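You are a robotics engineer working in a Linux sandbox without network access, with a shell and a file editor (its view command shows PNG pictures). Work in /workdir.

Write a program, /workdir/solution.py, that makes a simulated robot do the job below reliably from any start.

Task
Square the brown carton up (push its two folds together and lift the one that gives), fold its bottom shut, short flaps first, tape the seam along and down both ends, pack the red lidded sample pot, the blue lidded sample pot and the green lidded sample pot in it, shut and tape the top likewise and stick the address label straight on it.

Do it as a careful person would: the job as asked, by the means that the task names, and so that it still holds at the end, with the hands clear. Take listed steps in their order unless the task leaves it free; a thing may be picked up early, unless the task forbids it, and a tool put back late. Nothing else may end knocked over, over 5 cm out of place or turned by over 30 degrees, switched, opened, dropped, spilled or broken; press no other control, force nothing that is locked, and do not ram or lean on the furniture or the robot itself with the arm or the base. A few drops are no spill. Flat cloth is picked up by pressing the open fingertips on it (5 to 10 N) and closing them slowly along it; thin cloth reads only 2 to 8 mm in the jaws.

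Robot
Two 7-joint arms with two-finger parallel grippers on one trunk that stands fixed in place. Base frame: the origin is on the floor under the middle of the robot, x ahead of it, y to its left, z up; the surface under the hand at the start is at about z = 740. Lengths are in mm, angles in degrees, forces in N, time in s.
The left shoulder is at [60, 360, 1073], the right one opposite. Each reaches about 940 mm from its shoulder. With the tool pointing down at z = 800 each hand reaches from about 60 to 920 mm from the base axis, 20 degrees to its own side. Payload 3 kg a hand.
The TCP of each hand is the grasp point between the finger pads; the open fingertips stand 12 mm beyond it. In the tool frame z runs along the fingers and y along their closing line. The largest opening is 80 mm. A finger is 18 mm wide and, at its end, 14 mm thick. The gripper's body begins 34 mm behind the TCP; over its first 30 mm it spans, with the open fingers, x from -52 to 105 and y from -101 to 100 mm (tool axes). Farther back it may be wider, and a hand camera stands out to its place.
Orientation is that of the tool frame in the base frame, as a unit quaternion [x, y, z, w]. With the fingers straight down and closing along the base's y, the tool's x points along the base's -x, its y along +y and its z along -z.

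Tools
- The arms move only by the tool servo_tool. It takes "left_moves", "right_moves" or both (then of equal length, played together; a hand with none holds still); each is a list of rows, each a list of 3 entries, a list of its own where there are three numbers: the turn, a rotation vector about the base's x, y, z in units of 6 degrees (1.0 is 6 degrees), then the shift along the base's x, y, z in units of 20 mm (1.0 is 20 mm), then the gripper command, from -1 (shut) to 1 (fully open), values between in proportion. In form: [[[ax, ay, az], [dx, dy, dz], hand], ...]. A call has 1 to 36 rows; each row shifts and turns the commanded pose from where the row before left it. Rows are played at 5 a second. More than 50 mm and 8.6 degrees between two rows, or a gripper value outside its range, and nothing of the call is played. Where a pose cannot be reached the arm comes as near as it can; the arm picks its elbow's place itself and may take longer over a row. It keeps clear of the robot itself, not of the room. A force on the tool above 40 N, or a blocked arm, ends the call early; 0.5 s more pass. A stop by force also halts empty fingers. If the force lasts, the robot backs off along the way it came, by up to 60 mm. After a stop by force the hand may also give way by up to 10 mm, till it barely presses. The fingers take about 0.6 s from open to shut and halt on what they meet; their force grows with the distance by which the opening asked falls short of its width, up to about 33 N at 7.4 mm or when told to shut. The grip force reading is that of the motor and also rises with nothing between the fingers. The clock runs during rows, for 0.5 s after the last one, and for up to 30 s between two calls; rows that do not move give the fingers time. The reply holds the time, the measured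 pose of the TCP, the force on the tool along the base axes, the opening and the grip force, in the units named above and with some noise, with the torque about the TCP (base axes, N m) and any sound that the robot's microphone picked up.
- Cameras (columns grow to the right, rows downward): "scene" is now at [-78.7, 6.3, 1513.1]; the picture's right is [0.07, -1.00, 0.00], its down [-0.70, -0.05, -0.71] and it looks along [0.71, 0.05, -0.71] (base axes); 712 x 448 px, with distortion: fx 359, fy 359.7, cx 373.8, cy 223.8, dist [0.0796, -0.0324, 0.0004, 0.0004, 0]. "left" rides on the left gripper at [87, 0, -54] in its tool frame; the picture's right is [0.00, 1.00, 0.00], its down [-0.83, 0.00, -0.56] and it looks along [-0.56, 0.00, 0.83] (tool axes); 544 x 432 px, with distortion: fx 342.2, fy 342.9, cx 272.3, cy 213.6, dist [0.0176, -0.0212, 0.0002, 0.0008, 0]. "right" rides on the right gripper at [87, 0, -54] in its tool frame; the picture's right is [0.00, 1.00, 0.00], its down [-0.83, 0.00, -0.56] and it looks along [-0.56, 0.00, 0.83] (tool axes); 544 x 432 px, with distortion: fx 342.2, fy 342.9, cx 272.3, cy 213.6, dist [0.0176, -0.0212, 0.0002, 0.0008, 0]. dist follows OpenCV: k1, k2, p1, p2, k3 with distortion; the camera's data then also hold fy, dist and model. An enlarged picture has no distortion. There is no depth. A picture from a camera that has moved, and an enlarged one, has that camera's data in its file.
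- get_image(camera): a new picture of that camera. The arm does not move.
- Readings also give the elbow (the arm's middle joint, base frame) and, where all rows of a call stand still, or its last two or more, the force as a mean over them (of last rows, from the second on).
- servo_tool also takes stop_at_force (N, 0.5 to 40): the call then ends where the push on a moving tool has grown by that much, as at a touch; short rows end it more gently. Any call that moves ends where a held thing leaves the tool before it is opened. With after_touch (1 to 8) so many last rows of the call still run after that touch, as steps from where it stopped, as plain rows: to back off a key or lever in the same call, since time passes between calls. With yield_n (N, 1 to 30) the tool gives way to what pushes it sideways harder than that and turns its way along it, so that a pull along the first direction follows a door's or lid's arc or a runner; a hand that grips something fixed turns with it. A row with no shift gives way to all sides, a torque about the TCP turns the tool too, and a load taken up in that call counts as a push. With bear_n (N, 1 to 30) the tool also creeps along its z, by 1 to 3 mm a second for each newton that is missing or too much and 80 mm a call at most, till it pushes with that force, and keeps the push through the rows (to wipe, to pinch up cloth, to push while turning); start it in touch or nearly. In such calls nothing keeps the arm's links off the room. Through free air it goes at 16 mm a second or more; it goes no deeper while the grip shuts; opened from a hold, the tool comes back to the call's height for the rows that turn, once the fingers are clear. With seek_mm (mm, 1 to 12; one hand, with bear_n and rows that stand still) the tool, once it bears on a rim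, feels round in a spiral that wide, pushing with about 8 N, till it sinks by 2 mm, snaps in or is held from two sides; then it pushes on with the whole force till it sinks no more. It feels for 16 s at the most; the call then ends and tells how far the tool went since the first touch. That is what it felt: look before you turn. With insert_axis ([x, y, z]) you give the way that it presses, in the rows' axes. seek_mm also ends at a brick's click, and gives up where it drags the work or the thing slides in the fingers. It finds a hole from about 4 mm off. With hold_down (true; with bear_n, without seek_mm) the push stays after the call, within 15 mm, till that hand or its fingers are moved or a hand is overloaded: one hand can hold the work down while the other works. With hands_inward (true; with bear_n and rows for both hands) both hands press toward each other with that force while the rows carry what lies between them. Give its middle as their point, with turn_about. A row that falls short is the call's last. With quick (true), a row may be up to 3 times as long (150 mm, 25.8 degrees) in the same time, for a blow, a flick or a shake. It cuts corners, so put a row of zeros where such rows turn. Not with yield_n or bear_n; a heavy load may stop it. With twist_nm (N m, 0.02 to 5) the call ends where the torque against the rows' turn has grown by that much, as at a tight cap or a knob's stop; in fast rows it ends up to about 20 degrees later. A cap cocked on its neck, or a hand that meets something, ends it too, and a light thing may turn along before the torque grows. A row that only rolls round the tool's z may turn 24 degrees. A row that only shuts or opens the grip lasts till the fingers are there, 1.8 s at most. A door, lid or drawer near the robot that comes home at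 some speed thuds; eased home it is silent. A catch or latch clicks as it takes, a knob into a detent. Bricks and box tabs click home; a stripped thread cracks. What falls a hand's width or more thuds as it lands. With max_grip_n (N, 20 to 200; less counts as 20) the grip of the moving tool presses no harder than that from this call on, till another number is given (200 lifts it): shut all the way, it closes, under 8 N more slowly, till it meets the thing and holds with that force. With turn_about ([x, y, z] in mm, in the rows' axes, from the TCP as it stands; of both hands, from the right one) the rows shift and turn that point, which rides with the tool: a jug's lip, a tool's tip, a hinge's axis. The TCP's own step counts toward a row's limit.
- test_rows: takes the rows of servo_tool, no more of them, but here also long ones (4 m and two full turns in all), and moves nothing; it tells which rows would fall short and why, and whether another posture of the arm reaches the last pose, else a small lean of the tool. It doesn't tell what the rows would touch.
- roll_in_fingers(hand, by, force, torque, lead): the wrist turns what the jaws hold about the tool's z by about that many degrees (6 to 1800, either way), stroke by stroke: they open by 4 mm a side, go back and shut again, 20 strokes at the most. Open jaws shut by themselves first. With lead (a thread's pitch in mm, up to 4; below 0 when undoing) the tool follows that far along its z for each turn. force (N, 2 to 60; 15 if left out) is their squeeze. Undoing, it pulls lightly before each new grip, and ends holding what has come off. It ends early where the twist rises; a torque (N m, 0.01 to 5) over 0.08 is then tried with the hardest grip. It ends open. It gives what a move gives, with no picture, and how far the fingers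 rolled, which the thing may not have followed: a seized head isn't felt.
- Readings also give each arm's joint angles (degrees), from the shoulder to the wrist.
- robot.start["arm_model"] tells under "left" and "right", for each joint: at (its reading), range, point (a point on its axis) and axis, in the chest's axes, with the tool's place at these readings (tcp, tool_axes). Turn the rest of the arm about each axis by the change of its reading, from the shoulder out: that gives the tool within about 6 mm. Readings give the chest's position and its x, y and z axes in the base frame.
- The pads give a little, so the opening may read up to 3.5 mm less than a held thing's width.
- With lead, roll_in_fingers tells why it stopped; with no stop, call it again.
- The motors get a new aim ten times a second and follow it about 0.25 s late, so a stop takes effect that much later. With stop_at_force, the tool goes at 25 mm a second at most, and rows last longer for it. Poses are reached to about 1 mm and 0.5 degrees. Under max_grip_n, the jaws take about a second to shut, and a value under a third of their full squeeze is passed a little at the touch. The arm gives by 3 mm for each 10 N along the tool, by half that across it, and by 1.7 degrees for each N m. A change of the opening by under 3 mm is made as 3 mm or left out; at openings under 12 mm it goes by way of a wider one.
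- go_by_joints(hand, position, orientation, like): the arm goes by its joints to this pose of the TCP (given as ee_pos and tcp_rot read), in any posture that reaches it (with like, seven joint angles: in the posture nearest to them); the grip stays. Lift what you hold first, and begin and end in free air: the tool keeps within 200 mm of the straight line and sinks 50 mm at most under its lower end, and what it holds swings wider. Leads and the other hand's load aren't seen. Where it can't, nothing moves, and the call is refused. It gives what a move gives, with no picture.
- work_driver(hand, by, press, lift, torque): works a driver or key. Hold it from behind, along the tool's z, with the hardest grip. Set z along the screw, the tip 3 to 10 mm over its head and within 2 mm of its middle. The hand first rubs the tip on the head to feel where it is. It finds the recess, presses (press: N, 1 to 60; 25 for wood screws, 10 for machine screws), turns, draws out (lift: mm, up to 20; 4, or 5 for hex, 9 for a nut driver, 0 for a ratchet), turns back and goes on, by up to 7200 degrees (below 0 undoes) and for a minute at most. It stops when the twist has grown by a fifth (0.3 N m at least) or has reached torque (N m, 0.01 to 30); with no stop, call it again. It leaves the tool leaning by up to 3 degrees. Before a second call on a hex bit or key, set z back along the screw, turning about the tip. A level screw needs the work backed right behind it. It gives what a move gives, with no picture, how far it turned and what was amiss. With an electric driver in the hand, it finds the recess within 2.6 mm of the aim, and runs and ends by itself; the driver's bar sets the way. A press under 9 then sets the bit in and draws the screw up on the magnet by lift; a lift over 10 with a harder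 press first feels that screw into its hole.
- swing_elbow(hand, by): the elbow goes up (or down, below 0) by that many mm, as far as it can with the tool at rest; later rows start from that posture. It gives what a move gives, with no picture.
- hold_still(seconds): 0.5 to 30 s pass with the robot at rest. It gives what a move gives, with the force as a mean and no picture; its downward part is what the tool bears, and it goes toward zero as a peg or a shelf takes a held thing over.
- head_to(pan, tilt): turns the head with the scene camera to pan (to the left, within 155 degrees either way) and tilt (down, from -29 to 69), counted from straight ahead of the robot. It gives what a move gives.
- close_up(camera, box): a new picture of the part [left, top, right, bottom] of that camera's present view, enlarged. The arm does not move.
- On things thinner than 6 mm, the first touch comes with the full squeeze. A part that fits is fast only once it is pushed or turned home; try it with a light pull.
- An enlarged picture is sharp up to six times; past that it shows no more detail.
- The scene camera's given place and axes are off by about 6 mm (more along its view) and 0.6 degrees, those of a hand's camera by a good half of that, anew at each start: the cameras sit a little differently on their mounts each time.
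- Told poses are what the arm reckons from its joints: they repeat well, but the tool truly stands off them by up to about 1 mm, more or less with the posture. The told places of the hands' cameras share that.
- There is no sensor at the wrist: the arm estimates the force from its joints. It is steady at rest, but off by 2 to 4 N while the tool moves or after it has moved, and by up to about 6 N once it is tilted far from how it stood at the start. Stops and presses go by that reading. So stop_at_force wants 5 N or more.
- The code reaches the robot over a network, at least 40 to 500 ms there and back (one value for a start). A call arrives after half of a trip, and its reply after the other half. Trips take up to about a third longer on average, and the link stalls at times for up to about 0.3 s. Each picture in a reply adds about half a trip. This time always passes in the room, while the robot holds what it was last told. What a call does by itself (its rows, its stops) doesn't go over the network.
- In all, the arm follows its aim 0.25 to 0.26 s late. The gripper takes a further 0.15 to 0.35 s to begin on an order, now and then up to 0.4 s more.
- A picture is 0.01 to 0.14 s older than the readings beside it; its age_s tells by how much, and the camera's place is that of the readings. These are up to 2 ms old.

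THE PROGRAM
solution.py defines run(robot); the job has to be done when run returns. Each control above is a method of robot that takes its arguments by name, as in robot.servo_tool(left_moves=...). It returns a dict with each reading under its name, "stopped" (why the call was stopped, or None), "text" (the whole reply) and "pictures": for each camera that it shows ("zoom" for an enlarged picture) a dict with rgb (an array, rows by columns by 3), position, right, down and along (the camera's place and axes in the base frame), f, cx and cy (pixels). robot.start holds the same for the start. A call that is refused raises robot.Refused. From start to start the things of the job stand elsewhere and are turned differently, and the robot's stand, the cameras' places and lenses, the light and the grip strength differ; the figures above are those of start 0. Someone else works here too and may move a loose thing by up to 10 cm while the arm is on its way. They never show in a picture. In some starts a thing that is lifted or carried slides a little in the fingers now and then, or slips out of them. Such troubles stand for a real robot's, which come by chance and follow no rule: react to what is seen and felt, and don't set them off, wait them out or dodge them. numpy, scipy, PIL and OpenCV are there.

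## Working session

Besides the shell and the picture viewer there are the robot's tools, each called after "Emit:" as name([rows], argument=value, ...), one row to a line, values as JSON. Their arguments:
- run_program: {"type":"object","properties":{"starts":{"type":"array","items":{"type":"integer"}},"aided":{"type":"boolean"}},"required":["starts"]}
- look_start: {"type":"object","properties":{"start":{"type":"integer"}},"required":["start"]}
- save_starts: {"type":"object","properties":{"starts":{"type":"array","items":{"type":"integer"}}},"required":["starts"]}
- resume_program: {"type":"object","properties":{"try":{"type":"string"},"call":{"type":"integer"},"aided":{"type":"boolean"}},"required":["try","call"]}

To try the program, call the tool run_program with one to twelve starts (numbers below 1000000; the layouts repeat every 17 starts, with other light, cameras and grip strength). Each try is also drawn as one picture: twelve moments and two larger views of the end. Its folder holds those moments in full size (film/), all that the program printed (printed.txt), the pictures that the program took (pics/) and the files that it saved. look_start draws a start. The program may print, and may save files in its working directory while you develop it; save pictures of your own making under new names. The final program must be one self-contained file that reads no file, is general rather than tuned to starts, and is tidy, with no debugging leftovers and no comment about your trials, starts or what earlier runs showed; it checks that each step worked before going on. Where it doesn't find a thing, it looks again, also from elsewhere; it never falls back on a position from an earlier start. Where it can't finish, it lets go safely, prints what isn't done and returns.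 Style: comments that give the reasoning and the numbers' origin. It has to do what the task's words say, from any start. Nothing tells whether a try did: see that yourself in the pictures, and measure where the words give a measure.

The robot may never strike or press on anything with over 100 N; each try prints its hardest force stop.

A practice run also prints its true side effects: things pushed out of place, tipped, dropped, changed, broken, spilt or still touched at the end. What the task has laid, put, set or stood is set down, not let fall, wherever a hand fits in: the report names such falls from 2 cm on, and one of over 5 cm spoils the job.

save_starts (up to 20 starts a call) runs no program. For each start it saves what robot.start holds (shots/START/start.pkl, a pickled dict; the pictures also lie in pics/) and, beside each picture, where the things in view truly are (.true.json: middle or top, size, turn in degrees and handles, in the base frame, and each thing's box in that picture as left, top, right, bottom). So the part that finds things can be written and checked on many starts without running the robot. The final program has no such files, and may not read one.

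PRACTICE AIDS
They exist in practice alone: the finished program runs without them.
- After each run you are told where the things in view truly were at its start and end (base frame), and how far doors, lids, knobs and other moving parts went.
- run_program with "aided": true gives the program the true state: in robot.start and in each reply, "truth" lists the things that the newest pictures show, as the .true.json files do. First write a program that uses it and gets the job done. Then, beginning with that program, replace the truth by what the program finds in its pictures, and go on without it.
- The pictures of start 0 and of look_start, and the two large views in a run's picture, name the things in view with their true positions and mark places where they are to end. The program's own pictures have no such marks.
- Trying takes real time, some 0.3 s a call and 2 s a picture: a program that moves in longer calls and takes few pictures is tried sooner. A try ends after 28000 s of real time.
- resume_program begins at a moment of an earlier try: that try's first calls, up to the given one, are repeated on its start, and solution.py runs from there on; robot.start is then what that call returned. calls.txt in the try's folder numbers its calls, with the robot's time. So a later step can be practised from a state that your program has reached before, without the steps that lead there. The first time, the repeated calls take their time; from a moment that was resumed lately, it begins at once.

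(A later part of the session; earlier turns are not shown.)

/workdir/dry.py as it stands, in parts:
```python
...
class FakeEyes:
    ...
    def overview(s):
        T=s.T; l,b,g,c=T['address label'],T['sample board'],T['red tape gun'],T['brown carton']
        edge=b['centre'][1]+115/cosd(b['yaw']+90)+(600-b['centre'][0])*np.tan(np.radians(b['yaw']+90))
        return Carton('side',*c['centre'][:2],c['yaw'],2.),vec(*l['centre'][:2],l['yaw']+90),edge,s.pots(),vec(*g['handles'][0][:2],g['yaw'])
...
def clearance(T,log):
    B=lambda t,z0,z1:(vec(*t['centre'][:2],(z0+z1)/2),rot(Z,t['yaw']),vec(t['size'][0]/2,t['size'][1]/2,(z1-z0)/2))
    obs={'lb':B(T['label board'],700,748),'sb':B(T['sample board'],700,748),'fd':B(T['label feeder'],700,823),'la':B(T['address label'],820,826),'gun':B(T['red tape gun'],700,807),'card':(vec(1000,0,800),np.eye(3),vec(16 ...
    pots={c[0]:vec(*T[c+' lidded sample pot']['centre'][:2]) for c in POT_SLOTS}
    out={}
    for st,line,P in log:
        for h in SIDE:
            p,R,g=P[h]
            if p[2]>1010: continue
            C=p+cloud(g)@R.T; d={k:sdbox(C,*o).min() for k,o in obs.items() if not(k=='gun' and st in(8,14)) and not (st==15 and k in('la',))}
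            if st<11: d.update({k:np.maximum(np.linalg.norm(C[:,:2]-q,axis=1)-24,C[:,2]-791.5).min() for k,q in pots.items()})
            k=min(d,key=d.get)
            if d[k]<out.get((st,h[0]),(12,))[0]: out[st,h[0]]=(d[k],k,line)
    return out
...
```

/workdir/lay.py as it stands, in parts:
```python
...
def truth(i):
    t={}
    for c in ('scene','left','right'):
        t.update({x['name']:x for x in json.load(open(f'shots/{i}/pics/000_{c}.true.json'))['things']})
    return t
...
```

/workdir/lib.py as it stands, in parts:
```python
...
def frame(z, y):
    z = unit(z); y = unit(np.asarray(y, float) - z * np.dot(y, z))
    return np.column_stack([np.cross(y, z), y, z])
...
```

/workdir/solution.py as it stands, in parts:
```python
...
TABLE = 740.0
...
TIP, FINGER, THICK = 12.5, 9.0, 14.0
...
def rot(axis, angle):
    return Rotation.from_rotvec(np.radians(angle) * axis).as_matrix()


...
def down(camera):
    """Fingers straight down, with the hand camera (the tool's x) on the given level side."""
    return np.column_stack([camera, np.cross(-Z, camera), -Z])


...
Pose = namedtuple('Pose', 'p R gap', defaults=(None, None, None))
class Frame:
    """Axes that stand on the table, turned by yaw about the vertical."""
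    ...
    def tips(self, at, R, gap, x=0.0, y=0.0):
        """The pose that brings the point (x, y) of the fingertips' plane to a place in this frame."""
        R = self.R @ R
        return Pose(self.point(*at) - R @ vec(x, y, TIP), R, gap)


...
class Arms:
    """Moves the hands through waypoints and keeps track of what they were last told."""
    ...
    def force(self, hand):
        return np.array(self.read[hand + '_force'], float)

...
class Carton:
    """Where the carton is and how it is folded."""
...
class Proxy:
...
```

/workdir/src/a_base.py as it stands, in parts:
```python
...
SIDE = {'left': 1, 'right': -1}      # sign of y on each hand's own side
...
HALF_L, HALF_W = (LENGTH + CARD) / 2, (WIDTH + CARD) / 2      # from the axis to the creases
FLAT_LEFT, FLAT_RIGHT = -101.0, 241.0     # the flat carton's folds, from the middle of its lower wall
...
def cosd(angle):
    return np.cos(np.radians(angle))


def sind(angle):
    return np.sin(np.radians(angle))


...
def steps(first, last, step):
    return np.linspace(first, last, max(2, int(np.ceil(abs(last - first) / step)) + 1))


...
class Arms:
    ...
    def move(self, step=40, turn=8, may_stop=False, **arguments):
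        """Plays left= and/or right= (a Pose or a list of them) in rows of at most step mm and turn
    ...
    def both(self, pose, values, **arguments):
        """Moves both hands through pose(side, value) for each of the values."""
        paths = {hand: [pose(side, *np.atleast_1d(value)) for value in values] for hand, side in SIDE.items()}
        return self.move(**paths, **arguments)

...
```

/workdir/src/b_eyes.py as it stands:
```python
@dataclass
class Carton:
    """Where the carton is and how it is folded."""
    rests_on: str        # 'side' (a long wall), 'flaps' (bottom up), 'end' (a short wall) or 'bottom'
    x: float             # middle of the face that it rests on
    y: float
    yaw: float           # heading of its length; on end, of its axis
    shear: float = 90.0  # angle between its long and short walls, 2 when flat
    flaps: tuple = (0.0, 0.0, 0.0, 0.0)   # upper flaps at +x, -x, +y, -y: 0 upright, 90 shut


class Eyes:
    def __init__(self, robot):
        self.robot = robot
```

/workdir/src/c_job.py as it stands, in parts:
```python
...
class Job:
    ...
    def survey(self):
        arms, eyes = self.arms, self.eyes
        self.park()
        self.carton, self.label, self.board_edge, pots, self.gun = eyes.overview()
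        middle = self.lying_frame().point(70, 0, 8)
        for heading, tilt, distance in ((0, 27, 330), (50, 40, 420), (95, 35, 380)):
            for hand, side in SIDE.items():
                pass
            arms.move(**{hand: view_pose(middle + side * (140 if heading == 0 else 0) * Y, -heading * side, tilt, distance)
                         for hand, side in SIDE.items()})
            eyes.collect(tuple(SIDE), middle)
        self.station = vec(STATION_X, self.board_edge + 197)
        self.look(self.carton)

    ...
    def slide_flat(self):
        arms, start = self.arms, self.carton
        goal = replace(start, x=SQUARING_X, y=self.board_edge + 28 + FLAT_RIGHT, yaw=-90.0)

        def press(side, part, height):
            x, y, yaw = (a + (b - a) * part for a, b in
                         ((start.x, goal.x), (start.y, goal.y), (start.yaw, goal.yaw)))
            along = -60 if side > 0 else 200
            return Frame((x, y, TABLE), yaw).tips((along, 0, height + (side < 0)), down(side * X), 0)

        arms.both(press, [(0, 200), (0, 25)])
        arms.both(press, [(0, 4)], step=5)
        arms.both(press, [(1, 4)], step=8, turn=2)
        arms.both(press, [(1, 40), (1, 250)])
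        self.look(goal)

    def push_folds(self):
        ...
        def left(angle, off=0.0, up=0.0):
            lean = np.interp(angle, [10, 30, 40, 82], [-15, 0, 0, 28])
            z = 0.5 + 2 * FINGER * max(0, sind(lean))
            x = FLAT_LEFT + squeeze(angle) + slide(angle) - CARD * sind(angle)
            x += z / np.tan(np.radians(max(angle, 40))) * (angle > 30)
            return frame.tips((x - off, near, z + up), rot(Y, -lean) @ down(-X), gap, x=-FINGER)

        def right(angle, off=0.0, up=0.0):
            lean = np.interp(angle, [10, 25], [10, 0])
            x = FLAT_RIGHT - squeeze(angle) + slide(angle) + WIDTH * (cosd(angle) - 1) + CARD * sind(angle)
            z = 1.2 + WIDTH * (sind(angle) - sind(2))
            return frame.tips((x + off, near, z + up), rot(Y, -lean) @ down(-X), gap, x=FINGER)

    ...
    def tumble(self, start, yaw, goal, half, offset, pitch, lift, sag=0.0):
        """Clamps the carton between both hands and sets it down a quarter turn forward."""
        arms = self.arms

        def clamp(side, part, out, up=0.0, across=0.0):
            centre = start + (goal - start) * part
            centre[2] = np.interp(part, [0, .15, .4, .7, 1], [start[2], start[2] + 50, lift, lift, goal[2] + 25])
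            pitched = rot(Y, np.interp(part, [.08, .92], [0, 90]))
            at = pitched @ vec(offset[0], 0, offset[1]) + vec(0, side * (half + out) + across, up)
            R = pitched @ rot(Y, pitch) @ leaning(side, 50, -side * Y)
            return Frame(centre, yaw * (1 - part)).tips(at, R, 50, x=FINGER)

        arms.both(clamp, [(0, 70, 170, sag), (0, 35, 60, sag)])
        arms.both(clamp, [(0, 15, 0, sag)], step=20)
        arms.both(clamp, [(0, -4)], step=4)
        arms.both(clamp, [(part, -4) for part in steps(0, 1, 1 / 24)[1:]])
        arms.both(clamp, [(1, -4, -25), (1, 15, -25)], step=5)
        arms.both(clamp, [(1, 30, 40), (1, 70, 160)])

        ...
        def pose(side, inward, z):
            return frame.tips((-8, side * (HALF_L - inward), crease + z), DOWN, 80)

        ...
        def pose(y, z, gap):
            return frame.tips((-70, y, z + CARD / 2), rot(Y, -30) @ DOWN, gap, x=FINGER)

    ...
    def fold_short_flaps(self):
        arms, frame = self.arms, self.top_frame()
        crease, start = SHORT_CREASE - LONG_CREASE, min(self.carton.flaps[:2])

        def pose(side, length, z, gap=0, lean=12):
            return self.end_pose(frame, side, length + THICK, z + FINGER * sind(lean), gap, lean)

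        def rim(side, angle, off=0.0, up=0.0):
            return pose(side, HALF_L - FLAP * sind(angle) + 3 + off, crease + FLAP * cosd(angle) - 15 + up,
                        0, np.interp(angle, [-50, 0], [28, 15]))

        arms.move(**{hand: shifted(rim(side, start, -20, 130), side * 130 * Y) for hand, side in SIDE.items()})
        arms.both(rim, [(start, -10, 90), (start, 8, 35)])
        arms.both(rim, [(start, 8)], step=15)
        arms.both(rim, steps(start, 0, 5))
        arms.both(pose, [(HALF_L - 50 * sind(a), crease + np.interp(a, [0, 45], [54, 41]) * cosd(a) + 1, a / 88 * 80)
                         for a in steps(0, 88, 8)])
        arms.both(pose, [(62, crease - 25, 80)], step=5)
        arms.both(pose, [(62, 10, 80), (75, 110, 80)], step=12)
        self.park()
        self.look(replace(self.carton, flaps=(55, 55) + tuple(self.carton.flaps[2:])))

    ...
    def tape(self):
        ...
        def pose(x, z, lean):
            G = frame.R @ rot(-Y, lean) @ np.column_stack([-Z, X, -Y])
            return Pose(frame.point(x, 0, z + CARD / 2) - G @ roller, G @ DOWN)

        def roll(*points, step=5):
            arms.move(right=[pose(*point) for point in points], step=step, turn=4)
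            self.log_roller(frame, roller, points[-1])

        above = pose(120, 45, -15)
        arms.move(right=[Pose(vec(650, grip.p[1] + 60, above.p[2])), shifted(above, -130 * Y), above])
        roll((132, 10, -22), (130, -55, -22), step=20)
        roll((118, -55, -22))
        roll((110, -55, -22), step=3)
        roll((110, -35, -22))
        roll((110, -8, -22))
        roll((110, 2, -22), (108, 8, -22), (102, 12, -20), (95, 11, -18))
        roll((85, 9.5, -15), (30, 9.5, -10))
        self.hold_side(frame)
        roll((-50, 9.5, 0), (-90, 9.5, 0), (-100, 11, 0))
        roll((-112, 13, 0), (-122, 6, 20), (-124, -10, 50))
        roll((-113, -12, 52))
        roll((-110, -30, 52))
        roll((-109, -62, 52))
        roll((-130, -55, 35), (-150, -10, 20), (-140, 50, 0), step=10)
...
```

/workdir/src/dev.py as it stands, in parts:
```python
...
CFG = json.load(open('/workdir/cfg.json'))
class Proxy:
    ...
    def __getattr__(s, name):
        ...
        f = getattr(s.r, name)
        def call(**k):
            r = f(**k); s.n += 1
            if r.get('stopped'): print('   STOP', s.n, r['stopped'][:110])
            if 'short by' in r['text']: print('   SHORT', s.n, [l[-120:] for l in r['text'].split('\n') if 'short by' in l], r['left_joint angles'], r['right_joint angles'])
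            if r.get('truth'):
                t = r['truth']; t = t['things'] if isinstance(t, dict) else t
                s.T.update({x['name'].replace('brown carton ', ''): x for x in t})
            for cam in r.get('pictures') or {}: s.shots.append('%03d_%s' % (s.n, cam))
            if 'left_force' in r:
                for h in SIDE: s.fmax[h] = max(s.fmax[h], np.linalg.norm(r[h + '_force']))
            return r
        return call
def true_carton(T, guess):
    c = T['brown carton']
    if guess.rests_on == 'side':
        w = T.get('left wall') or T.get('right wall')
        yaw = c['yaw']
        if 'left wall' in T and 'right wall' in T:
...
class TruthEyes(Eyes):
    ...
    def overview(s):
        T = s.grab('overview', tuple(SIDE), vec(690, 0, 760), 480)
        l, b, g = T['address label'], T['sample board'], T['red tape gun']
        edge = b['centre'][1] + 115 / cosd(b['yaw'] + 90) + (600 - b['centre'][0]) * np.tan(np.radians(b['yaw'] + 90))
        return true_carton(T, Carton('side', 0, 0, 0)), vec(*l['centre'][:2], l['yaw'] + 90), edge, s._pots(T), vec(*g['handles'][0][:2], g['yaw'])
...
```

```bash
cd /workdir; python3 - <<'E'
exec(open('lay.py').read().split("if __name__")[0])
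for i in range(17):
    t=truth(i); print(i,{k:v for k,v in t.get('carton leaflet',{}).items() if k not in('name','box')}, [k for k in t if 'carton' not in k and 'pot' not in k and 'label' not in k and 'gun' not in k and 'board' not in k])
E
python3 - <<'E'
import re
p='/workdir/src/c_job.py'; s=open(p).read()
s=s.replace("""        def pose(side, length, z, gap=0, lean=12):
            return self.end_pose""","""        def pose(side, length, z, lean=12):
            gap = np.clip(2 * (102 - length), 0, 80)
            return self.end_pose""")
s=s.replace("""                        0, np.interp(angle, [-50, 0], [28, 15]))""","""                        np.interp(angle, [-50, 0], [28, 15]))""")
s=s.replace("""        arms.both(pose, [(HALF_L - 50 * sind(a), crease + np.interp(a, [0, 45], [54, 41]) * cosd(a) + 1, a / 88 * 80)
                         for a in steps(0, 88, 8)])
        arms.both(pose, [(62, crease - 25, 80)], step=5)
        arms.both(pose, [(62, 10, 80), (75, 110, 80)], step=12)""","""        arms.both(pose, [(HALF_L - 40 * sind(a), crease + np.interp(a, [0, 45], [54, 40]) * cosd(a) + 1)
                         for a in steps(0, 88, 6)])
        arms.both(pose, [(62, crease - 27)], step=5)
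        arms.both(pose, [(62, 10), (62, 110)], step=12)""")
open(p,'w').write(s)
E
```

```text
0 {} []
1 {} []
2 {} []
3 {} []
4 {} []
5 {} []
6 {} []
7 {} []
8 {} []
9 {} []
10 {} []
11 {} []
12 {} []
13 {} []
14 {} []
15 {} []
16 {'centre': [925.0, 181.0, 873.0], 'size': [420.0, 193.0, 265.0], 'yaw': -88.0, 'tilt': 0, 'foot_top_z': [740.0, 1005.0]} []
```

```bash
cd /workdir; sed -i "s/'card':(vec(1000,0,800),np.eye(3),vec(160,400,200))/'card':(vec(825+96+8,100,873-6),rot(Y,36),vec(10,400,164))/" dry.py; ./mk truth; (python3 dry.py c 0 1 2 3 4 5 6 7 8 > v/a.txt & python3 dry.py c 9 10 11 12 13 14 15 16 > v/b.txt; wait); cat v/a.txt v/b.txt; python3 dry.py hr 4; for n in 346 351 382 410 487 488 524 548 603 621; do echo "$n: $(sed -n ${n}p solution.py)"; done
```

```text
0 2r:6sb@346 2l:7la@351 3r:11r@382 4l:5fd@410 8r:9sb@622 14r:9sb@621
1 2r:1sb@346 3r:11r@382 8r:9sb@622 14r:9sb@621
2 2r:3sb@346 3r:11r@382 8r:9sb@622 14r:9sb@622
3 2r:5sb@346 2l:4lb@349 3r:11r@382 8r:9sb@621 14r:9sb@622
4 2r:6sb@346 3r:11r@382 8r:9sb@621 14r:9sb@622
5 1r:10g@316 2r:6sb@346 2l:-3fd@351 3r:11r@382 4l:10fd@410 8r:9sb@621 14r:9sb@622
6 2r:7sb@346 3r:11r@382 8r:9sb@621 14r:9sb@621
7 2r:1sb@346 3r:11r@382 8r:9sb@621 14r:9sb@621
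8 2r:4sb@346 3r:11r@382 8r:9sb@621 14r:9sb@621
9 1r:10g@316 2r:7sb@346 3r:11r@382 4l:10fd@410 8r:9sb@621 14r:9sb@621
10 1r:10b@316 2r:4sb@346 3r:11r@382 4l:5fd@410 8r:9sb@621 14r:9sb@622
11 1r:10b@316 2r:3sb@346 2l:-0la@351 3r:11r@382 4l:2fd@410 8r:9sb@621 9l:10fd@410 14r:9sb@622
12 2r:6sb@346 3r:11r@382 8r:9sb@621 14r:9sb@621
13 2r:6sb@346 3r:11r@382 4l:10fd@410 8r:9sb@621 14r:9sb@622
14 2r:5sb@346 3r:11r@382 8r:9sb@621 14r:9sb@621
15 1r:10card@316 2r:8sb@346 2l:10lb@349 3r:11r@382 3l:12lb@385 4l:11fd@410 8r:9sb@621 14r:9sb@621
16 2r:5sb@346 3r:11r@382 8r:9sb@622 14r:9sb@621
4 hands 5@460:30 5@461:30 5@462:30 13@486:30 13@487:15 13@488:31 10@522:28 10@523:28 10@524:42 12@551:36 12@552:30 12@554:30 12@555:30 12@263:32 13@572:30 13@573:33
4 reach 2r@345:e7,m1(j7),w595 6r@441:e7,m1(j7),w695 6r@442:e0,m5(j7),w673 8r@263:e243,m1(j2),w633 8r@603:e0,m29(j7),w785 8r@604:e16,m8(j4),w813 8r@605:e0,m12(j2),w801 8r@607:e0,m3(j4),w793 8r@608:e0,m2(j4),w792 8r@609:e284,m1(j4),w792 8r@610:e797,m1(j2),w763 8r@612:e1511,m1(j2),w681 8r@613:e1382,m1(j1),w537 8r@614:e614,m1(j2),w401 8r@615:e339,m1(j2),w404 8r@616:e237,m1(j2),w408 8r@617:e457,m1(j2),w510 8r@620:e403,m1(j2),w657 8r@621:e252,m1(j2),w615 8r@623:e246,m1(j2),w613 10r@522:e0,m2(j7),w591 10r@263:e0,m3(j7),w567 14r@604:e24,m10(j4),w820 14r@605:e12,m10(j4),w809 14r@607:e0,m16(j2),w800 14r@608:e0,m21(j2),w798 14r@609:e0,m26(j2),w795
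346:         arms.move(left=left(2, clear), right=right(2, clear), step=5)
351:         arms.move(left=left(top, 15, 10), right=right(34, 50, 25), step=10)
382:         arms.move(left=backstop(rest, 12), right=corner(rest, -3, 12), step=12)
410:         arms.both(clamp, [(1, -4, -25), (1, 15, -25)], step=5)
487:         arms.move(left=[pose(5, 38, 80), pose(0, 22, 60), pose(0, 5, 50), pose(0, -8, 50)], step=6)
488:         arms.move(right=self.long_flap(frame, -1, 90, 62, 40, 60), step=15)
524:         arms.both(short, [(HALF_L + 38 * sind(a) - CARD / 2 * cosd(a), crease + 38 * cosd(a) + CARD / 2 * sind(a))
548:         arms.move(**{hand: shifted(rim(side, start, -20, 130), side * 130 * Y) for hand, side in SIDE.items()})
603:         arms.move(right=[Pose(vec(650, grip.p[1] + 60, above.p[2])), shifted(above, -130 * Y), above])
621:         arms.move(right=shifted(grip, -5 * Z), step=4, stop_at_force=6, may_stop=True)
```

```bash
cd /workdir; python3 - <<'E'
p='/workdir/src/c_job.py'; s=open(p).read()
s=s.replace("self.board_edge + 197","self.board_edge + 190").replace("self.board_edge + 28 + FLAT_RIGHT","self.board_edge + 29 + FLAT_RIGHT")
s=s.replace("""        arms.move(left=left(top, 15, 10), right=right(34, 50, 25), step=10)
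        arms.move(left=left(top, 15, 250), right=right(34, 50, 180))""","""        arms.move(left=left(top, 2, 15), right=right(34, 50, 25), step=10)
        arms.move(left=left(top, 2, 250), right=right(34, 50, 180))""")
s=s.replace("(1, 15, -25)], step=5)","(1, 10, -25)], step=5)").replace("[(1, 30, 40), (1, 70, 160)]","[(1, 20, 40), (1, 70, 160)]")
s=s.replace("""        arms.move(left=[pose(5, 38, 80), pose(0, 22, 60)""","""        arms.move(left=[pose(5, 38, 80), pose(0, 22, 60)""")
s=s.replace("""        above = pose(120, 45, -15)""","""        above = pose(115, 40, -10)""").replace("roll((132, 10, -22), (130, -55, -22), step=20)","roll((126, 10, -15), (126, -55, -15), step=20)")
s=s.replace("""        roll((118, -55, -22))
        roll((110, -55, -22), step=3)
        roll((110, -35, -22))
        roll((110, -8, -22))
        roll((110, 2, -22), (108, 8, -22), (102, 12, -20), (95, 11, -18))""","""        roll((118, -55, -15))
        roll((110, -55, -15), step=3)
        roll((110, -35, -15))
        roll((110, -8, -15))
        roll((110, 2, -15), (108, 8, -15), (102, 12, -15), (95, 11, -15))""")
s=s.replace("""            for hand, side in SIDE.items():
                pass
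""","")
s=s.replace("side * (140 if heading == 0 else 0) * Y","side * (150 if heading == 0 else 0) * Y")
open(p,'w').write(s)
for p in ('src/dev.py','dry.py'):
    s=open(p).read(); s=s.replace("(600 - b['centre'][0])","(570 - b['centre'][0])").replace("(600-b['centre'][0])","(570-b['centre'][0])"); open(p,'w').write(s)
E
./mk truth joints
```

```text
(no output)
```

Emit:
run_program(starts=[0], aided=true)

```text
start 0: the program ran to its end; ended at 57 s after 34 calls; force stops 1, the hardest at 45 N; side effects: none; picture: runs/046_start0/film.png
truly, at the start (base frame, mm): brown carton middle [676.0, 52.0, 742.0], turned -86.0 degrees; red lidded sample pot middle [581.0, -239.0, 770.0], turned -89.0 degrees; brown carton inside top [626.0, 49.0, 813.0], turned -86.0 degrees; blue lidded sample pot middle [661.0, -238.0, 770.0], turned -89.0 degrees; green lidded sample pot middle [741.0, -236.0, 770.0], turned -89.0 degrees; address label middle [678.0, 265.0, 823.0], turned -79.0 degrees; brown carton left bottom flap middle [587.0, 77.0, 748.0], turned to 0.0 degrees (shut 90.0, open 0.0); brown carton front bottom flap middle [585.0, 46.0, 742.0], turned to 0.0 degrees (shut 90.0, open 0.0); brown carton left wall middle [674.0, 82.0, 748.0], turned to 2.0 degrees (shut 90.0, open 0.0); red tape gun middle [701.0, -362.0, 777.0], turned 1.0 degrees; label feeder middle [711.0, 271.0, 785.0], turned -79.0 degrees; sample board middle [708.0, -322.0, 745.0], turned -89.0 degrees; label board middle [695.0, 268.0, 744.0], turned -79.0 degrees; brown carton left top flap middle [761.0, 88.0, 748.0], turned to 0.0 degrees (shut 90.0, open 0.0); brown carton front top flap middle [767.0, 59.0, 742.0], turned to 0.0 degrees (shut 90.0,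 open 0.0); brown carton back bottom flap middle [594.0, -93.0, 751.0], turned to 0.0 degrees (shut 90.0, open 0.0)
truly, at the end (base frame, mm): brown carton middle [577.0, 54.0, 742.0], turned -89.0 degrees; red lidded sample pot middle [581.0, -239.0, 770.0], turned -89.0 degrees; brown carton inside top [528.0, 53.0, 813.0], turned -89.0 degrees; blue lidded sample pot middle [661.0, -238.0, 770.0], turned -89.0 degrees; green lidded sample pot middle [741.0, -236.0, 770.0], turned -89.0 degrees; address label middle [678.0, 265.0, 823.0], turned -79.0 degrees; brown carton left wall middle [577.0, 84.0, 748.0], turned to 2.0 degrees (shut 90.0, open 0.0); brown carton left bottom flap middle [490.0, 83.0, 748.0], turned to 0.1 degrees (shut 90.0, open 0.0); brown carton front bottom flap middle [486.0, 53.0, 742.0], turned to -0.0 degrees (shut 90.0, open 0.0); brown carton left top flap middle [665.0, 85.0, 748.0], turned to 0.2 degrees (shut 90.0, open 0.0); brown carton right bottom flap middle [492.0, -117.0, 744.0], turned to -0.4 degrees (shut 90.0, open 0.0); brown carton back wall middle [579.0, -86.0, 751.0], turned to 178.0 degrees (shut 90.0, open 0.0); brown carton back bottom flap middle [488.0, -87.0, 750.0], turned to 0.4 degrees (shut 90.0, open 0.0); brown carton front top flap middle [669.0, 55.0, 742.0], turned to -0.0 degrees (shut 90.0, open 0.0); label board middle [695.0, 268.0, 744.0], turned -79.0 degrees; brown carton back top flap middle [671.0, -85.0, 750.0], turned to 0.3 degrees (shut 90.0, open 0.0)
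truly, parts that move: brown carton left bottom flap turns from 90 (shut) to 0 (open) degrees: 0 at the start, 0 to 0.1 on the way, 0.1 at the end; brown carton front bottom flap turns from 90 (shut) to 0 (open) degrees: 0 at the start, 0 to 0.1 on the way, -0 at the end; brown carton left wall turns from 90 (shut) to 0 (open) degrees: 2 at the start, 2 to 2 on the way, 2 at the end; brown carton left top flap turns from 90 (shut) to 0 (open) degrees: 0 at the start, 0 to 0.2 on the way, 0.2 at the end; brown carton front top flap turns from 90 (shut) to 0 (open) degrees: 0 at the start, -0.1 to 0.1 on the way, -0 at the end; brown carton back bottom flap turns from 90 (shut) to 0 (open) degrees: 0 at the start, 0 to 0.4 on the way, 0.4 at the end; brown carton right bottom flap turns from 90 (shut) to 0 (open) degrees: -0 at the start, -0.4 to -0 on the way, -0.4 at the end; brown carton right wall turns from 90 (shut) to 0 (open) degrees: 2 at the start, 2 to 2 on the way, 2 at the end
0 find the things [call 0 t0]
   carton side (676.0 52.0) yaw -86.3 sh 2.0 fl [0. 0. 0. 0.] tilt 0
   fmax 1 2 
1 slide the carton clear [call 19 t17]
   carton side (576.0 61.0) yaw -89.7 sh 2.0 fl [0. 0. 0. 0.] tilt 0
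   fmax 10 13 
2 square the carton [call 28 t38]
   STOP 32 stopped in row 27 (left hand): the force on the tool passed its limit at 45 N (the readings are from after the
FAILED (Failed('stopped in row 27 (left hand): the force on the tool passed its limit at 45 N (the readings are from after the stop); the commanded pose is now the measured one'), [347, 169])
```

View /workdir/runs/046_start0/film.png

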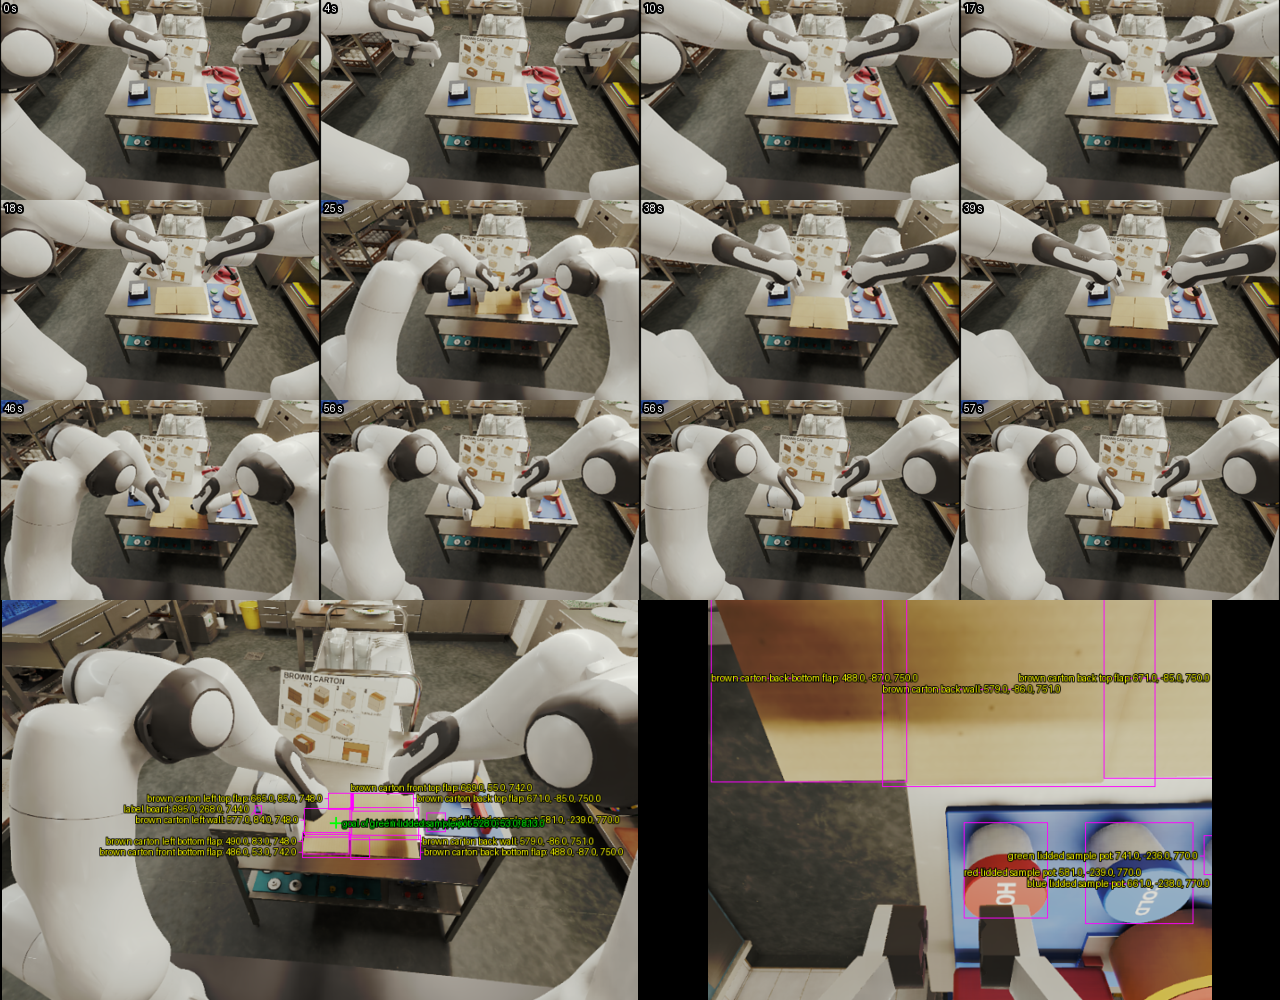

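```bash
cd /workdir; python3 - <<'E'
p='/workdir/src/dev.py'; s=open(p).read()
s=s.replace("""        def call(**k):
            r = f(**k); s.n += 1
""","""        def call(**k):
            n = int(CFG.get('trace', 0)); keys = [a for a in k if a.endswith('_moves')]
            if not n or name != 'servo_tool': return call1(**k)
            line = [x.lineno for x in traceback.extract_stack() if x.name not in ('move', 'both', 'call', 'nudge', 'roll')][-1]
            if not CFG.get('l0', 0) <= line <= CFG.get('l1', 1e9): return call1(**k)
            for i in range(0, len(k[keys[0]]), n):
                r = call1(**{a: (v[i:i + n] if a in keys else v) for a, v in k.items()})
                ang = ''
                if CFG.get('pics'):
                    s.T = {}; s.close_up(camera='scene', box=[280, 130, 520, 280])
                    ang = ' '.join('%s=%.0f' % (''.join(w[0] for w in a.split()), x['now']) for a, x in sorted(s.T.items()) if 'now' in x and (abs(x['now']) > 2.5) and a != 'back wall') + ' ' + str([s.T.get('brown carton', {}).get(a) for a in ('centre', 'yaw', 'tilt')])
                print('    @%d.%d' % (line, i + n), *['%s%s F%s' % (h[0], np.round(r[h + '_ee_pos']).astype(int), np.round(r[h + '_force']).astype(int)) for h in SIDE], ang)
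                if r['stopped'] or 'short by' in r['text']: break
            return r
        def call1(**k):
            r = f(**k); s.n += 1
""")
open(p,'w').write(s)
E
./mk truth from 46 2 trace=4 pics=1 l0=346 l1=350 stop=3; sed -n 344,351p solution.py
```

```text
resume 046_start0 call 28
        arms.move(left=left(2, clear), right=right(2, clear), step=5)
        arms.move(left=left(2), right=right(2), step=3)
        angles = np.r_[steps(2, 10, 0.7)[1:], steps(10, top, 3)[1:]]
        arms.move(left=[left(a) for a in angles], right=[right(a) for a in angles])
        arms.move(right=[right(a, slide(top) - slide(a) + (top - a) * 0.15) for a in steps(top - 4, 34, 4)])
        arms.move(left=left(top, 2, 15), right=right(34, 50, 25), step=10)
        arms.move(left=left(top, 2, 250), right=right(34, 50, 180))
        self.look(replace(self.carton, y=self.carton.y - 37, shear=33.0))
```

Emit:
resume_program(try="046_start0", call=28, aided=true)

```text
start 0: the program ran to its end; ended at 67 s after 19 calls; force stops 1, the hardest at 44 N; side effects: none; picture: runs/047_start0/film.png
truly, at the start (base frame, mm): brown carton middle [676.0, 52.0, 742.0], turned -86.0 degrees; red lidded sample pot middle [581.0, -239.0, 770.0], turned -89.0 degrees; brown carton inside top [626.0, 49.0, 813.0], turned -86.0 degrees; blue lidded sample pot middle [661.0, -238.0, 770.0], turned -89.0 degrees; green lidded sample pot middle [741.0, -236.0, 770.0], turned -89.0 degrees; address label middle [678.0, 265.0, 823.0], turned -79.0 degrees; brown carton left bottom flap middle [587.0, 77.0, 748.0], turned to 0.0 degrees (shut 90.0, open 0.0); brown carton front bottom flap middle [585.0, 46.0, 742.0], turned to 0.0 degrees (shut 90.0, open 0.0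); brown carton left wall middle [674.0, 82.0, 748.0], turned to 2.0 degrees (shut 90.0, open 0.0); red tape gun middle [701.0, -362.0, 777.0], turned 1.0 degrees; label feeder middle [711.0, 271.0, 785.0], turned -79.0 degrees; sample board middle [708.0, -322.0, 745.0], turned -89.0 degrees; label board middle [695.0, 268.0, 744.0], turned -79.0 degrees; brown carton left top flap middle [761.0, 88.0, 748.0], turned to 0.0 degrees (shut 90.0, open 0.0); brown carton front top flap middle [767.0, 59.0, 742.0], turned to 0.0 degrees (shut 90.0, open 0.0); brown carton back bottom flap middle [594.0, -93.0, 751.0], turned to 0.0 degrees (shut 90.0, open 0.0)
truly, at the end (base frame, mm): brown carton middle [578.0, 53.0, 742.0], turned -89.0 degrees; red lidded sample pot middle [581.0, -239.0, 770.0], turned -89.0 degrees; brown carton inside top [529.0, 52.0, 813.0], turned -89.0 degrees; blue lidded sample pot middle [661.0, -238.0, 770.0], turned -89.0 degrees; green lidded sample pot middle [741.0, -236.0, 770.0], turned -89.0 degrees; address label middle [678.0, 265.0, 823.0], turned -79.0 degrees; brown carton left wall middle [578.0, 83.0, 748.0], turned to 2.0 degrees (shut 90.0, open 0.0); brown carton left bottom flap middle [490.0, 82.0, 748.0], turned to 0.1 degrees (shut 90.0, open 0.0); brown carton front bottom flap middle [487.0, 51.0, 742.0], turned to 0.0 degrees (shut 90.0, open 0.0); brown carton left top flap middle [665.0, 85.0, 748.0], turned to 0.1 degrees (shut 90.0, open 0.0); brown carton right bottom flap middle [494.0, -118.0, 744.0], turned to -0.1 degrees (shut 90.0, open 0.0); brown carton back wall middle [581.0, -87.0, 751.0], turned to 178.0 degrees (shut 90.0, open 0.0); brown carton back bottom flap middle [489.0, -88.0, 750.0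], turned to 0.2 degrees (shut 90.0, open 0.0); brown carton front top flap middle [670.0, 55.0, 742.0], turned to 0.0 degrees (shut 90.0, open 0.0); label board middle [695.0, 268.0, 744.0], turned -79.0 degrees; brown carton back top flap middle [672.0, -85.0, 750.0], turned to 0.2 degrees (shut 90.0, open 0.0)
truly, parts that move: brown carton left bottom flap turns from 90 (shut) to 0 (open) degrees: 0 at the start, 0 to 0.1 on the way, 0.1 at the end; brown carton front bottom flap turns from 90 (shut) to 0 (open) degrees: 0 at the start, 0 to 0.1 on the way, 0 at the end; brown carton left wall turns from 90 (shut) to 0 (open) degrees: 2 at the start, 2 to 2.1 on the way, 2 at the end; brown carton left top flap turns from 90 (shut) to 0 (open) degrees: 0 at the start, 0 to 0.1 on the way, 0.1 at the end; brown carton front top flap turns from 90 (shut) to 0 (open) degrees: 0 at the start, 0 to 0.1 on the way, 0 at the end; brown carton back bottom flap turns from 90 (shut) to 0 (open) degrees: 0 at the start, 0 to 0.2 on the way, 0.2 at the end; brown carton right bottom flap turns from 90 (shut) to 0 (open) degrees: -0 at the start, -0.1 to -0 on the way, -0.1 at the end; brown carton right wall turns from 90 (shut) to 0 (open) degrees: 2 at the start, 2 to 2.1 on the way, 2 at the end
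2 square the carton [call 28 t40]
    @347.4 l[549 166 756] F[-2 32  8] r[ 552 -186  760] F[  0 -31  -1]  [[576.0, 61.0, 743.0], -90.0, 1]
    @347.8 l[549 167 756] F[-1 29  7] r[ 551 -186  766] F[ -2 -29   0]  [[576.0, 61.0, 745.0], -90.0, 2]
    @347.12 l[550 167 756] F[ 0 22  5] r[ 552 -185  774] F[ -2 -23   1]  [[577.0, 61.0, 747.0], -90.0, 3]
    @347.16 l[549 170 754] F[ 1 12  2] r[ 551 -181  802] F[  0 -12   1]  [[576.0, 63.0, 756.0], -90.0, 8]
    @347.20 l[549 167 754] F[ 0 20  0] r[ 553 -181  828] F[  1 -19   3]  [[576.0, 60.0, 763.0], -90.0, 13]
    @347.24 l[550 164 753] F[-2 36  0] r[ 553 -178  852] F[  0 -32   9]  [[577.0, 59.0, 770.0], -90.0, 17]
   STOP 44 stopped in row 3 (left hand): the force on the tool passed its limit at 44 N (the readings are from after the 
    @347.28 l[550 165 753] F[0 1 0] r[ 554 -174  859] F[-1  1  0]  [[578.0, 53.0, 742.0], -89.0, 0]
FAILED (Failed('stopped in row 3 (left hand): the force on the tool passed its limit at 44 N (the readings are from after the stop); the commanded pose is now the measured one'), [347, 169])
```

```bash
cd /workdir; cp solution.py v/sol_tmp.py; cat >> solution.py <<'E'
def run(robot):
    st = pickle.load(open(CFG['state'], 'rb')); p = Proxy(robot, st['n']); p.fmax = {h: 0 for h in SIDE}; p.start = st['read']
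    arms = Arms(p); arms.aim = {h: Pose(*v) for h, v in st['aim'].items()}; CFG['trace']=0
    c = Carton(**st['job']['carton']); frame = Frame((c.x, c.y, TABLE), c.yaw)
    def state(tag):
        p.T = {}; p.close_up(camera='scene', box=[280, 130, 520, 280]); T = p.T
        print(tag, 'F', arms.force('left')[1], arms.force('right')[1], 'th', [T[k]['now'] for k in ('left wall','right wall') if k in T][:1], 'tilt', T['brown carton']['tilt'], T['brown carton']['centre'])
    def L(sq, lean, up=0): return frame.tips((-101 + sq, -28, .5 + 18 * max(0, sind(lean)) + up), rot(Y, -lean) @ down(-X), 16, x=-FINGER)
    def R(sq, lean, up=0): return frame.tips((241 - sq, -28, 1.2 + 18 * max(0, sind(lean)) + up), rot(Y, lean) @ down(-X), 16, x=FINGER)
    arms.move(left=[L(-4, 0, 250), L(-4, 0, 20)], right=[R(-4, 0, 250), R(-4, 0, 20)])
    for ll, lr, sq in ((0, 0, 6), (0, 0, 10), (3, 3, 6), (3, 3, 10), (-5, 3, 10), (0, 0, 14)):
        arms.move(left=L(-3, ll), right=R(-3, lr), step=5); arms.move(left=L(sq, ll), right=R(sq, lr), step=3); state('%s' % ((ll, lr, sq),))
        for up in (4, 10):
            arms.move(right=R(sq, lr, up), step=1.7); state('    up %d' % up)
        arms.move(right=R(sq, lr), step=2); arms.move(left=L(-3, ll), right=R(-3, lr), step=5); state('    rel')
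E
python3 - <<'E'
p='/workdir/src/c_job.py'; s=open(p).read()
s=s.replace("[10, 30, 40, 82], [-15, 0, 0, 28]","[10, 30, 40, 82], [0, 0, 0, 28]").replace("lean = np.interp(angle, [10, 25], [10, 0])","lean = np.interp(angle, [10, 25], [0, 0])")
open(p,'w').write(s)
E
sed -i 's/if d\[k\]<out.get((st,h\[0\]),(12,))\[0\]/if d[k]<out.get((st,h[0]),(9,))[0]/' dry.py; python3 dry.py c 0 1 3 5 11 15
```

```text
0 2r:6sb@344
1 2r:5sb@344
3 2r:6sb@344 2l:4lb@347
5 2l:0fd@347 2r:6sb@344
11 2l:5la@349 2r:5sb@344 4l:8fd@408
15 2r:6sb@344
```

Emit:
resume_program(try="046_start0", call=28, aided=true)

```text
start 0: the program ran to its end; ended at 119 s after 61 calls; force stops 0; side effects: none; picture: runs/048_start0/film.png
truly, at the start (base frame, mm): brown carton middle [676.0, 52.0, 742.0], turned -86.0 degrees; red lidded sample pot middle [581.0, -239.0, 770.0], turned -89.0 degrees; brown carton inside top [626.0, 49.0, 813.0], turned -86.0 degrees; blue lidded sample pot middle [661.0, -238.0, 770.0], turned -89.0 degrees; green lidded sample pot middle [741.0, -236.0, 770.0], turned -89.0 degrees; address label middle [678.0, 265.0, 823.0], turned -79.0 degrees; brown carton left bottom flap middle [587.0, 77.0, 748.0], turned to 0.0 degrees (shut 90.0, open 0.0); brown carton front bottom flap middle [585.0, 46.0, 742.0], turned to 0.0 degrees (shut 90.0, open 0.0); brown carton left wall middle [674.0, 82.0, 748.0], turned to 2.0 degrees (shut 90.0, open 0.0); red tape gun middle [701.0, -362.0, 777.0], turned 1.0 degrees; label feeder middle [711.0, 271.0, 785.0], turned -79.0 degrees; sample board middle [708.0, -322.0, 745.0], turned -89.0 degrees; label board middle [695.0, 268.0, 744.0], turned -79.0 degrees; brown carton left top flap middle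 [761.0, 88.0, 748.0], turned to 0.0 degrees (shut 90.0, open 0.0); brown carton front top flap middle [767.0, 59.0, 742.0], turned to 0.0 degrees (shut 90.0, open 0.0); brown carton back bottom flap middle [594.0, -93.0, 751.0], turned to 0.0 degrees (shut 90.0, open 0.0)
truly, at the end (base frame, mm): brown carton middle [576.0, 60.0, 742.0], turned -89.0 degrees; red lidded sample pot middle [581.0, -239.0, 770.0], turned -89.0 degrees; brown carton inside top [526.0, 59.0, 813.0], turned -89.0 degrees; blue lidded sample pot middle [661.0, -238.0, 770.0], turned -89.0 degrees; green lidded sample pot middle [741.0, -236.0, 770.0], turned -89.0 degrees; address label middle [678.0, 265.0, 823.0], turned -79.0 degrees; brown carton left wall middle [576.0, 90.0, 748.0], turned to 2.0 degrees (shut 90.0, open 0.0); brown carton left bottom flap middle [488.0, 89.0, 748.0], turned to 0.0 degrees (shut 90.0, open 0.0); brown carton back wall middle [577.0, -80.0, 751.0], turned to 178.0 degrees (shut 90.0, open 0.0); brown carton back bottom flap middle [486.0, -81.0, 751.0], turned to 0.0 degrees (shut 90.0, open 0.0); brown carton front bottom flap middle [485.0, 59.0, 742.0], turned to 0.1 degrees (shut 90.0, open 0.0); brown carton left top flap middle [663.0, 91.0, 748.0], turned to 0.0 degrees (shut 90.0, open 0.0); brown carton back top flap middle [669.0, -79.0, 751.0], turned to 0.0 degrees (shut 90.0, open 0.0); brown carton front top flap middle [667.0, 61.0, 742.0], turned to 0.0 degrees (shut 90.0, open 0.0); label board middle [695.0, 268.0, 744.0], turned -79.0 degrees; label feeder middle [711.0, 271.0, 785.0], turned -79.0 degrees
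truly, parts that move: brown carton left bottom flap turns from 90 (shut) to 0 (open) degrees: 0 at the start, 0 to 0 on the way, 0 at the end; brown carton front bottom flap turns from 90 (shut) to 0 (open) degrees: 0 at the start, 0 to 0.1 on the way, 0.1 at the end; brown carton left wall turns from 90 (shut) to 0 (open) degrees: 2 at the start, 2 to 5.4 on the way, 2 at the end; brown carton left top flap turns from 90 (shut) to 0 (open) degrees: 0 at the start, 0 to 0 on the way, 0 at the end; brown carton front top flap turns from 90 (shut) to 0 (open) degrees: 0 at the start, 0 to 0.1 on the way, 0 at the end; brown carton back bottom flap turns from 90 (shut) to 0 (open) degrees: 0 at the start, 0 to 0 on the way, 0 at the end; brown carton right bottom flap turns from 90 (shut) to 0 (open) degrees: 0 at the start, 0 to 0 on the way, -0 at the end; brown carton back wall turns from 90 (shut) to 0 (open) degrees: 178 at the start, 174.6 to 178 on the way, 178 at the end
(0, 0, 6) F 15.3 -13.7 th [2.0] tilt 0 [577.0, 60.0, 742.0]
    up 4 F 15.1 -14.3 th [2.0] tilt 0 [577.0, 60.0, 742.0]
    up 10 F 14.7 -13.3 th [2.0] tilt 1 [577.0, 60.0, 744.0]
    rel F -0.5 0.3 th [2.0] tilt 0 [577.0, 60.0, 742.0]
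(0, 0, 10) F 23.5 -23.5 th [2.0] tilt 0 [577.0, 60.0, 742.0]
    up 4 F 23.5 -22.5 th [2.8] tilt 0 [577.0, 60.0, 742.0]
    up 10 F 23.0 -19.4 th [5.4] tilt 0 [577.0, 60.0, 742.0]
    rel F -1.3 0.4 th [2.0] tilt 0 [576.0, 61.0, 742.0]
(3, 3, 6) F 13.9 -12.3 th [2.0] tilt 0 [577.0, 60.0, 742.0]
    up 4 F 14.1 -11.3 th [2.0] tilt 1 [577.0, 60.0, 743.0]
    up 10 F 13.7 -11.8 th [2.0] tilt 2 [577.0, 60.0, 745.0]
    rel F 0.1 1.5 th [2.0] tilt 0 [576.0, 60.0, 742.0]
(3, 3, 10) F 22.7 -22.8 th [2.0] tilt 0 [577.0, 60.0, 742.0]
    up 4 F 22.7 -21.7 th [2.0] tilt 0 [577.0, 60.0, 743.0]
    up 10 F 22.9 -20.9 th [2.0] tilt 2 [577.0, 60.0, 744.0]
    rel F 0.9 0.3 th [2.0] tilt 0 [576.0, 60.0, 742.0]
(-5, 3, 10) F 24.1 -24.2 th [2.0] tilt 0 [576.0, 60.0, 742.0]
    up 4 F 24.0 -21.8 th [2.0] tilt 0 [576.0, 60.0, 742.0]
    up 10 F 23.9 -22.5 th [2.0] tilt 2 [576.0, 60.0, 744.0]
    rel F -0.6 0.4 th [2.0] tilt 0 [576.0, 60.0, 742.0]
(0, 0, 14) F 35.6 -32.7 th [2.0] tilt 0 [577.0, 60.0, 742.0]
    up 4 F 35.7 -32.1 th [2.5] tilt 0 [577.0, 60.0, 742.0]
    up 10 F 34.9 -31.7 th [5.1] tilt 0 [577.0, 60.0, 742.0]
    rel F -1.3 1.5 th [2.0] tilt 0 [576.0, 60.0, 742.0]
```

```bash
cd /workdir; python3 - <<'E'
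s=open('solution.py').read()
i=s.index("    for ll, lr, sq in ((0, 0, 6)")
s=s[:i]+"""    for ll, lr, sq, zl, zr in ((0,0,8,0,0),(3,0,8,0,0),(-4,0,8,0,0),(0,-3,8,0,0),(3,-3,8,0,0),(0,0,8,0,6.5),(3,0,8,0,6.5),(3,3,8,1,6),(3,-3,13,0,0),(0,-3,13,0,0),(-2,-2,13,0,0),(2,2,13,0,0),(-4,0,13,0,0),(3,0,13,0,0)):
        arms.move(left=L(-3, ll, zl), right=R(-3, lr, zr), step=5); arms.move(left=L(sq, ll, zl), right=R(sq, lr, zr), step=3)
        arms.move(right=R(sq, lr, zr + 10), step=1.7); state('%s' % ((ll, lr, sq, zl, zr),))
        arms.move(right=R(sq, lr, zr), step=2); arms.move(left=L(-3, ll, zl), right=R(-3, lr, zr), step=5)
"""
open('solution.py','w').write(s)
E
```

```text
(no output)
```

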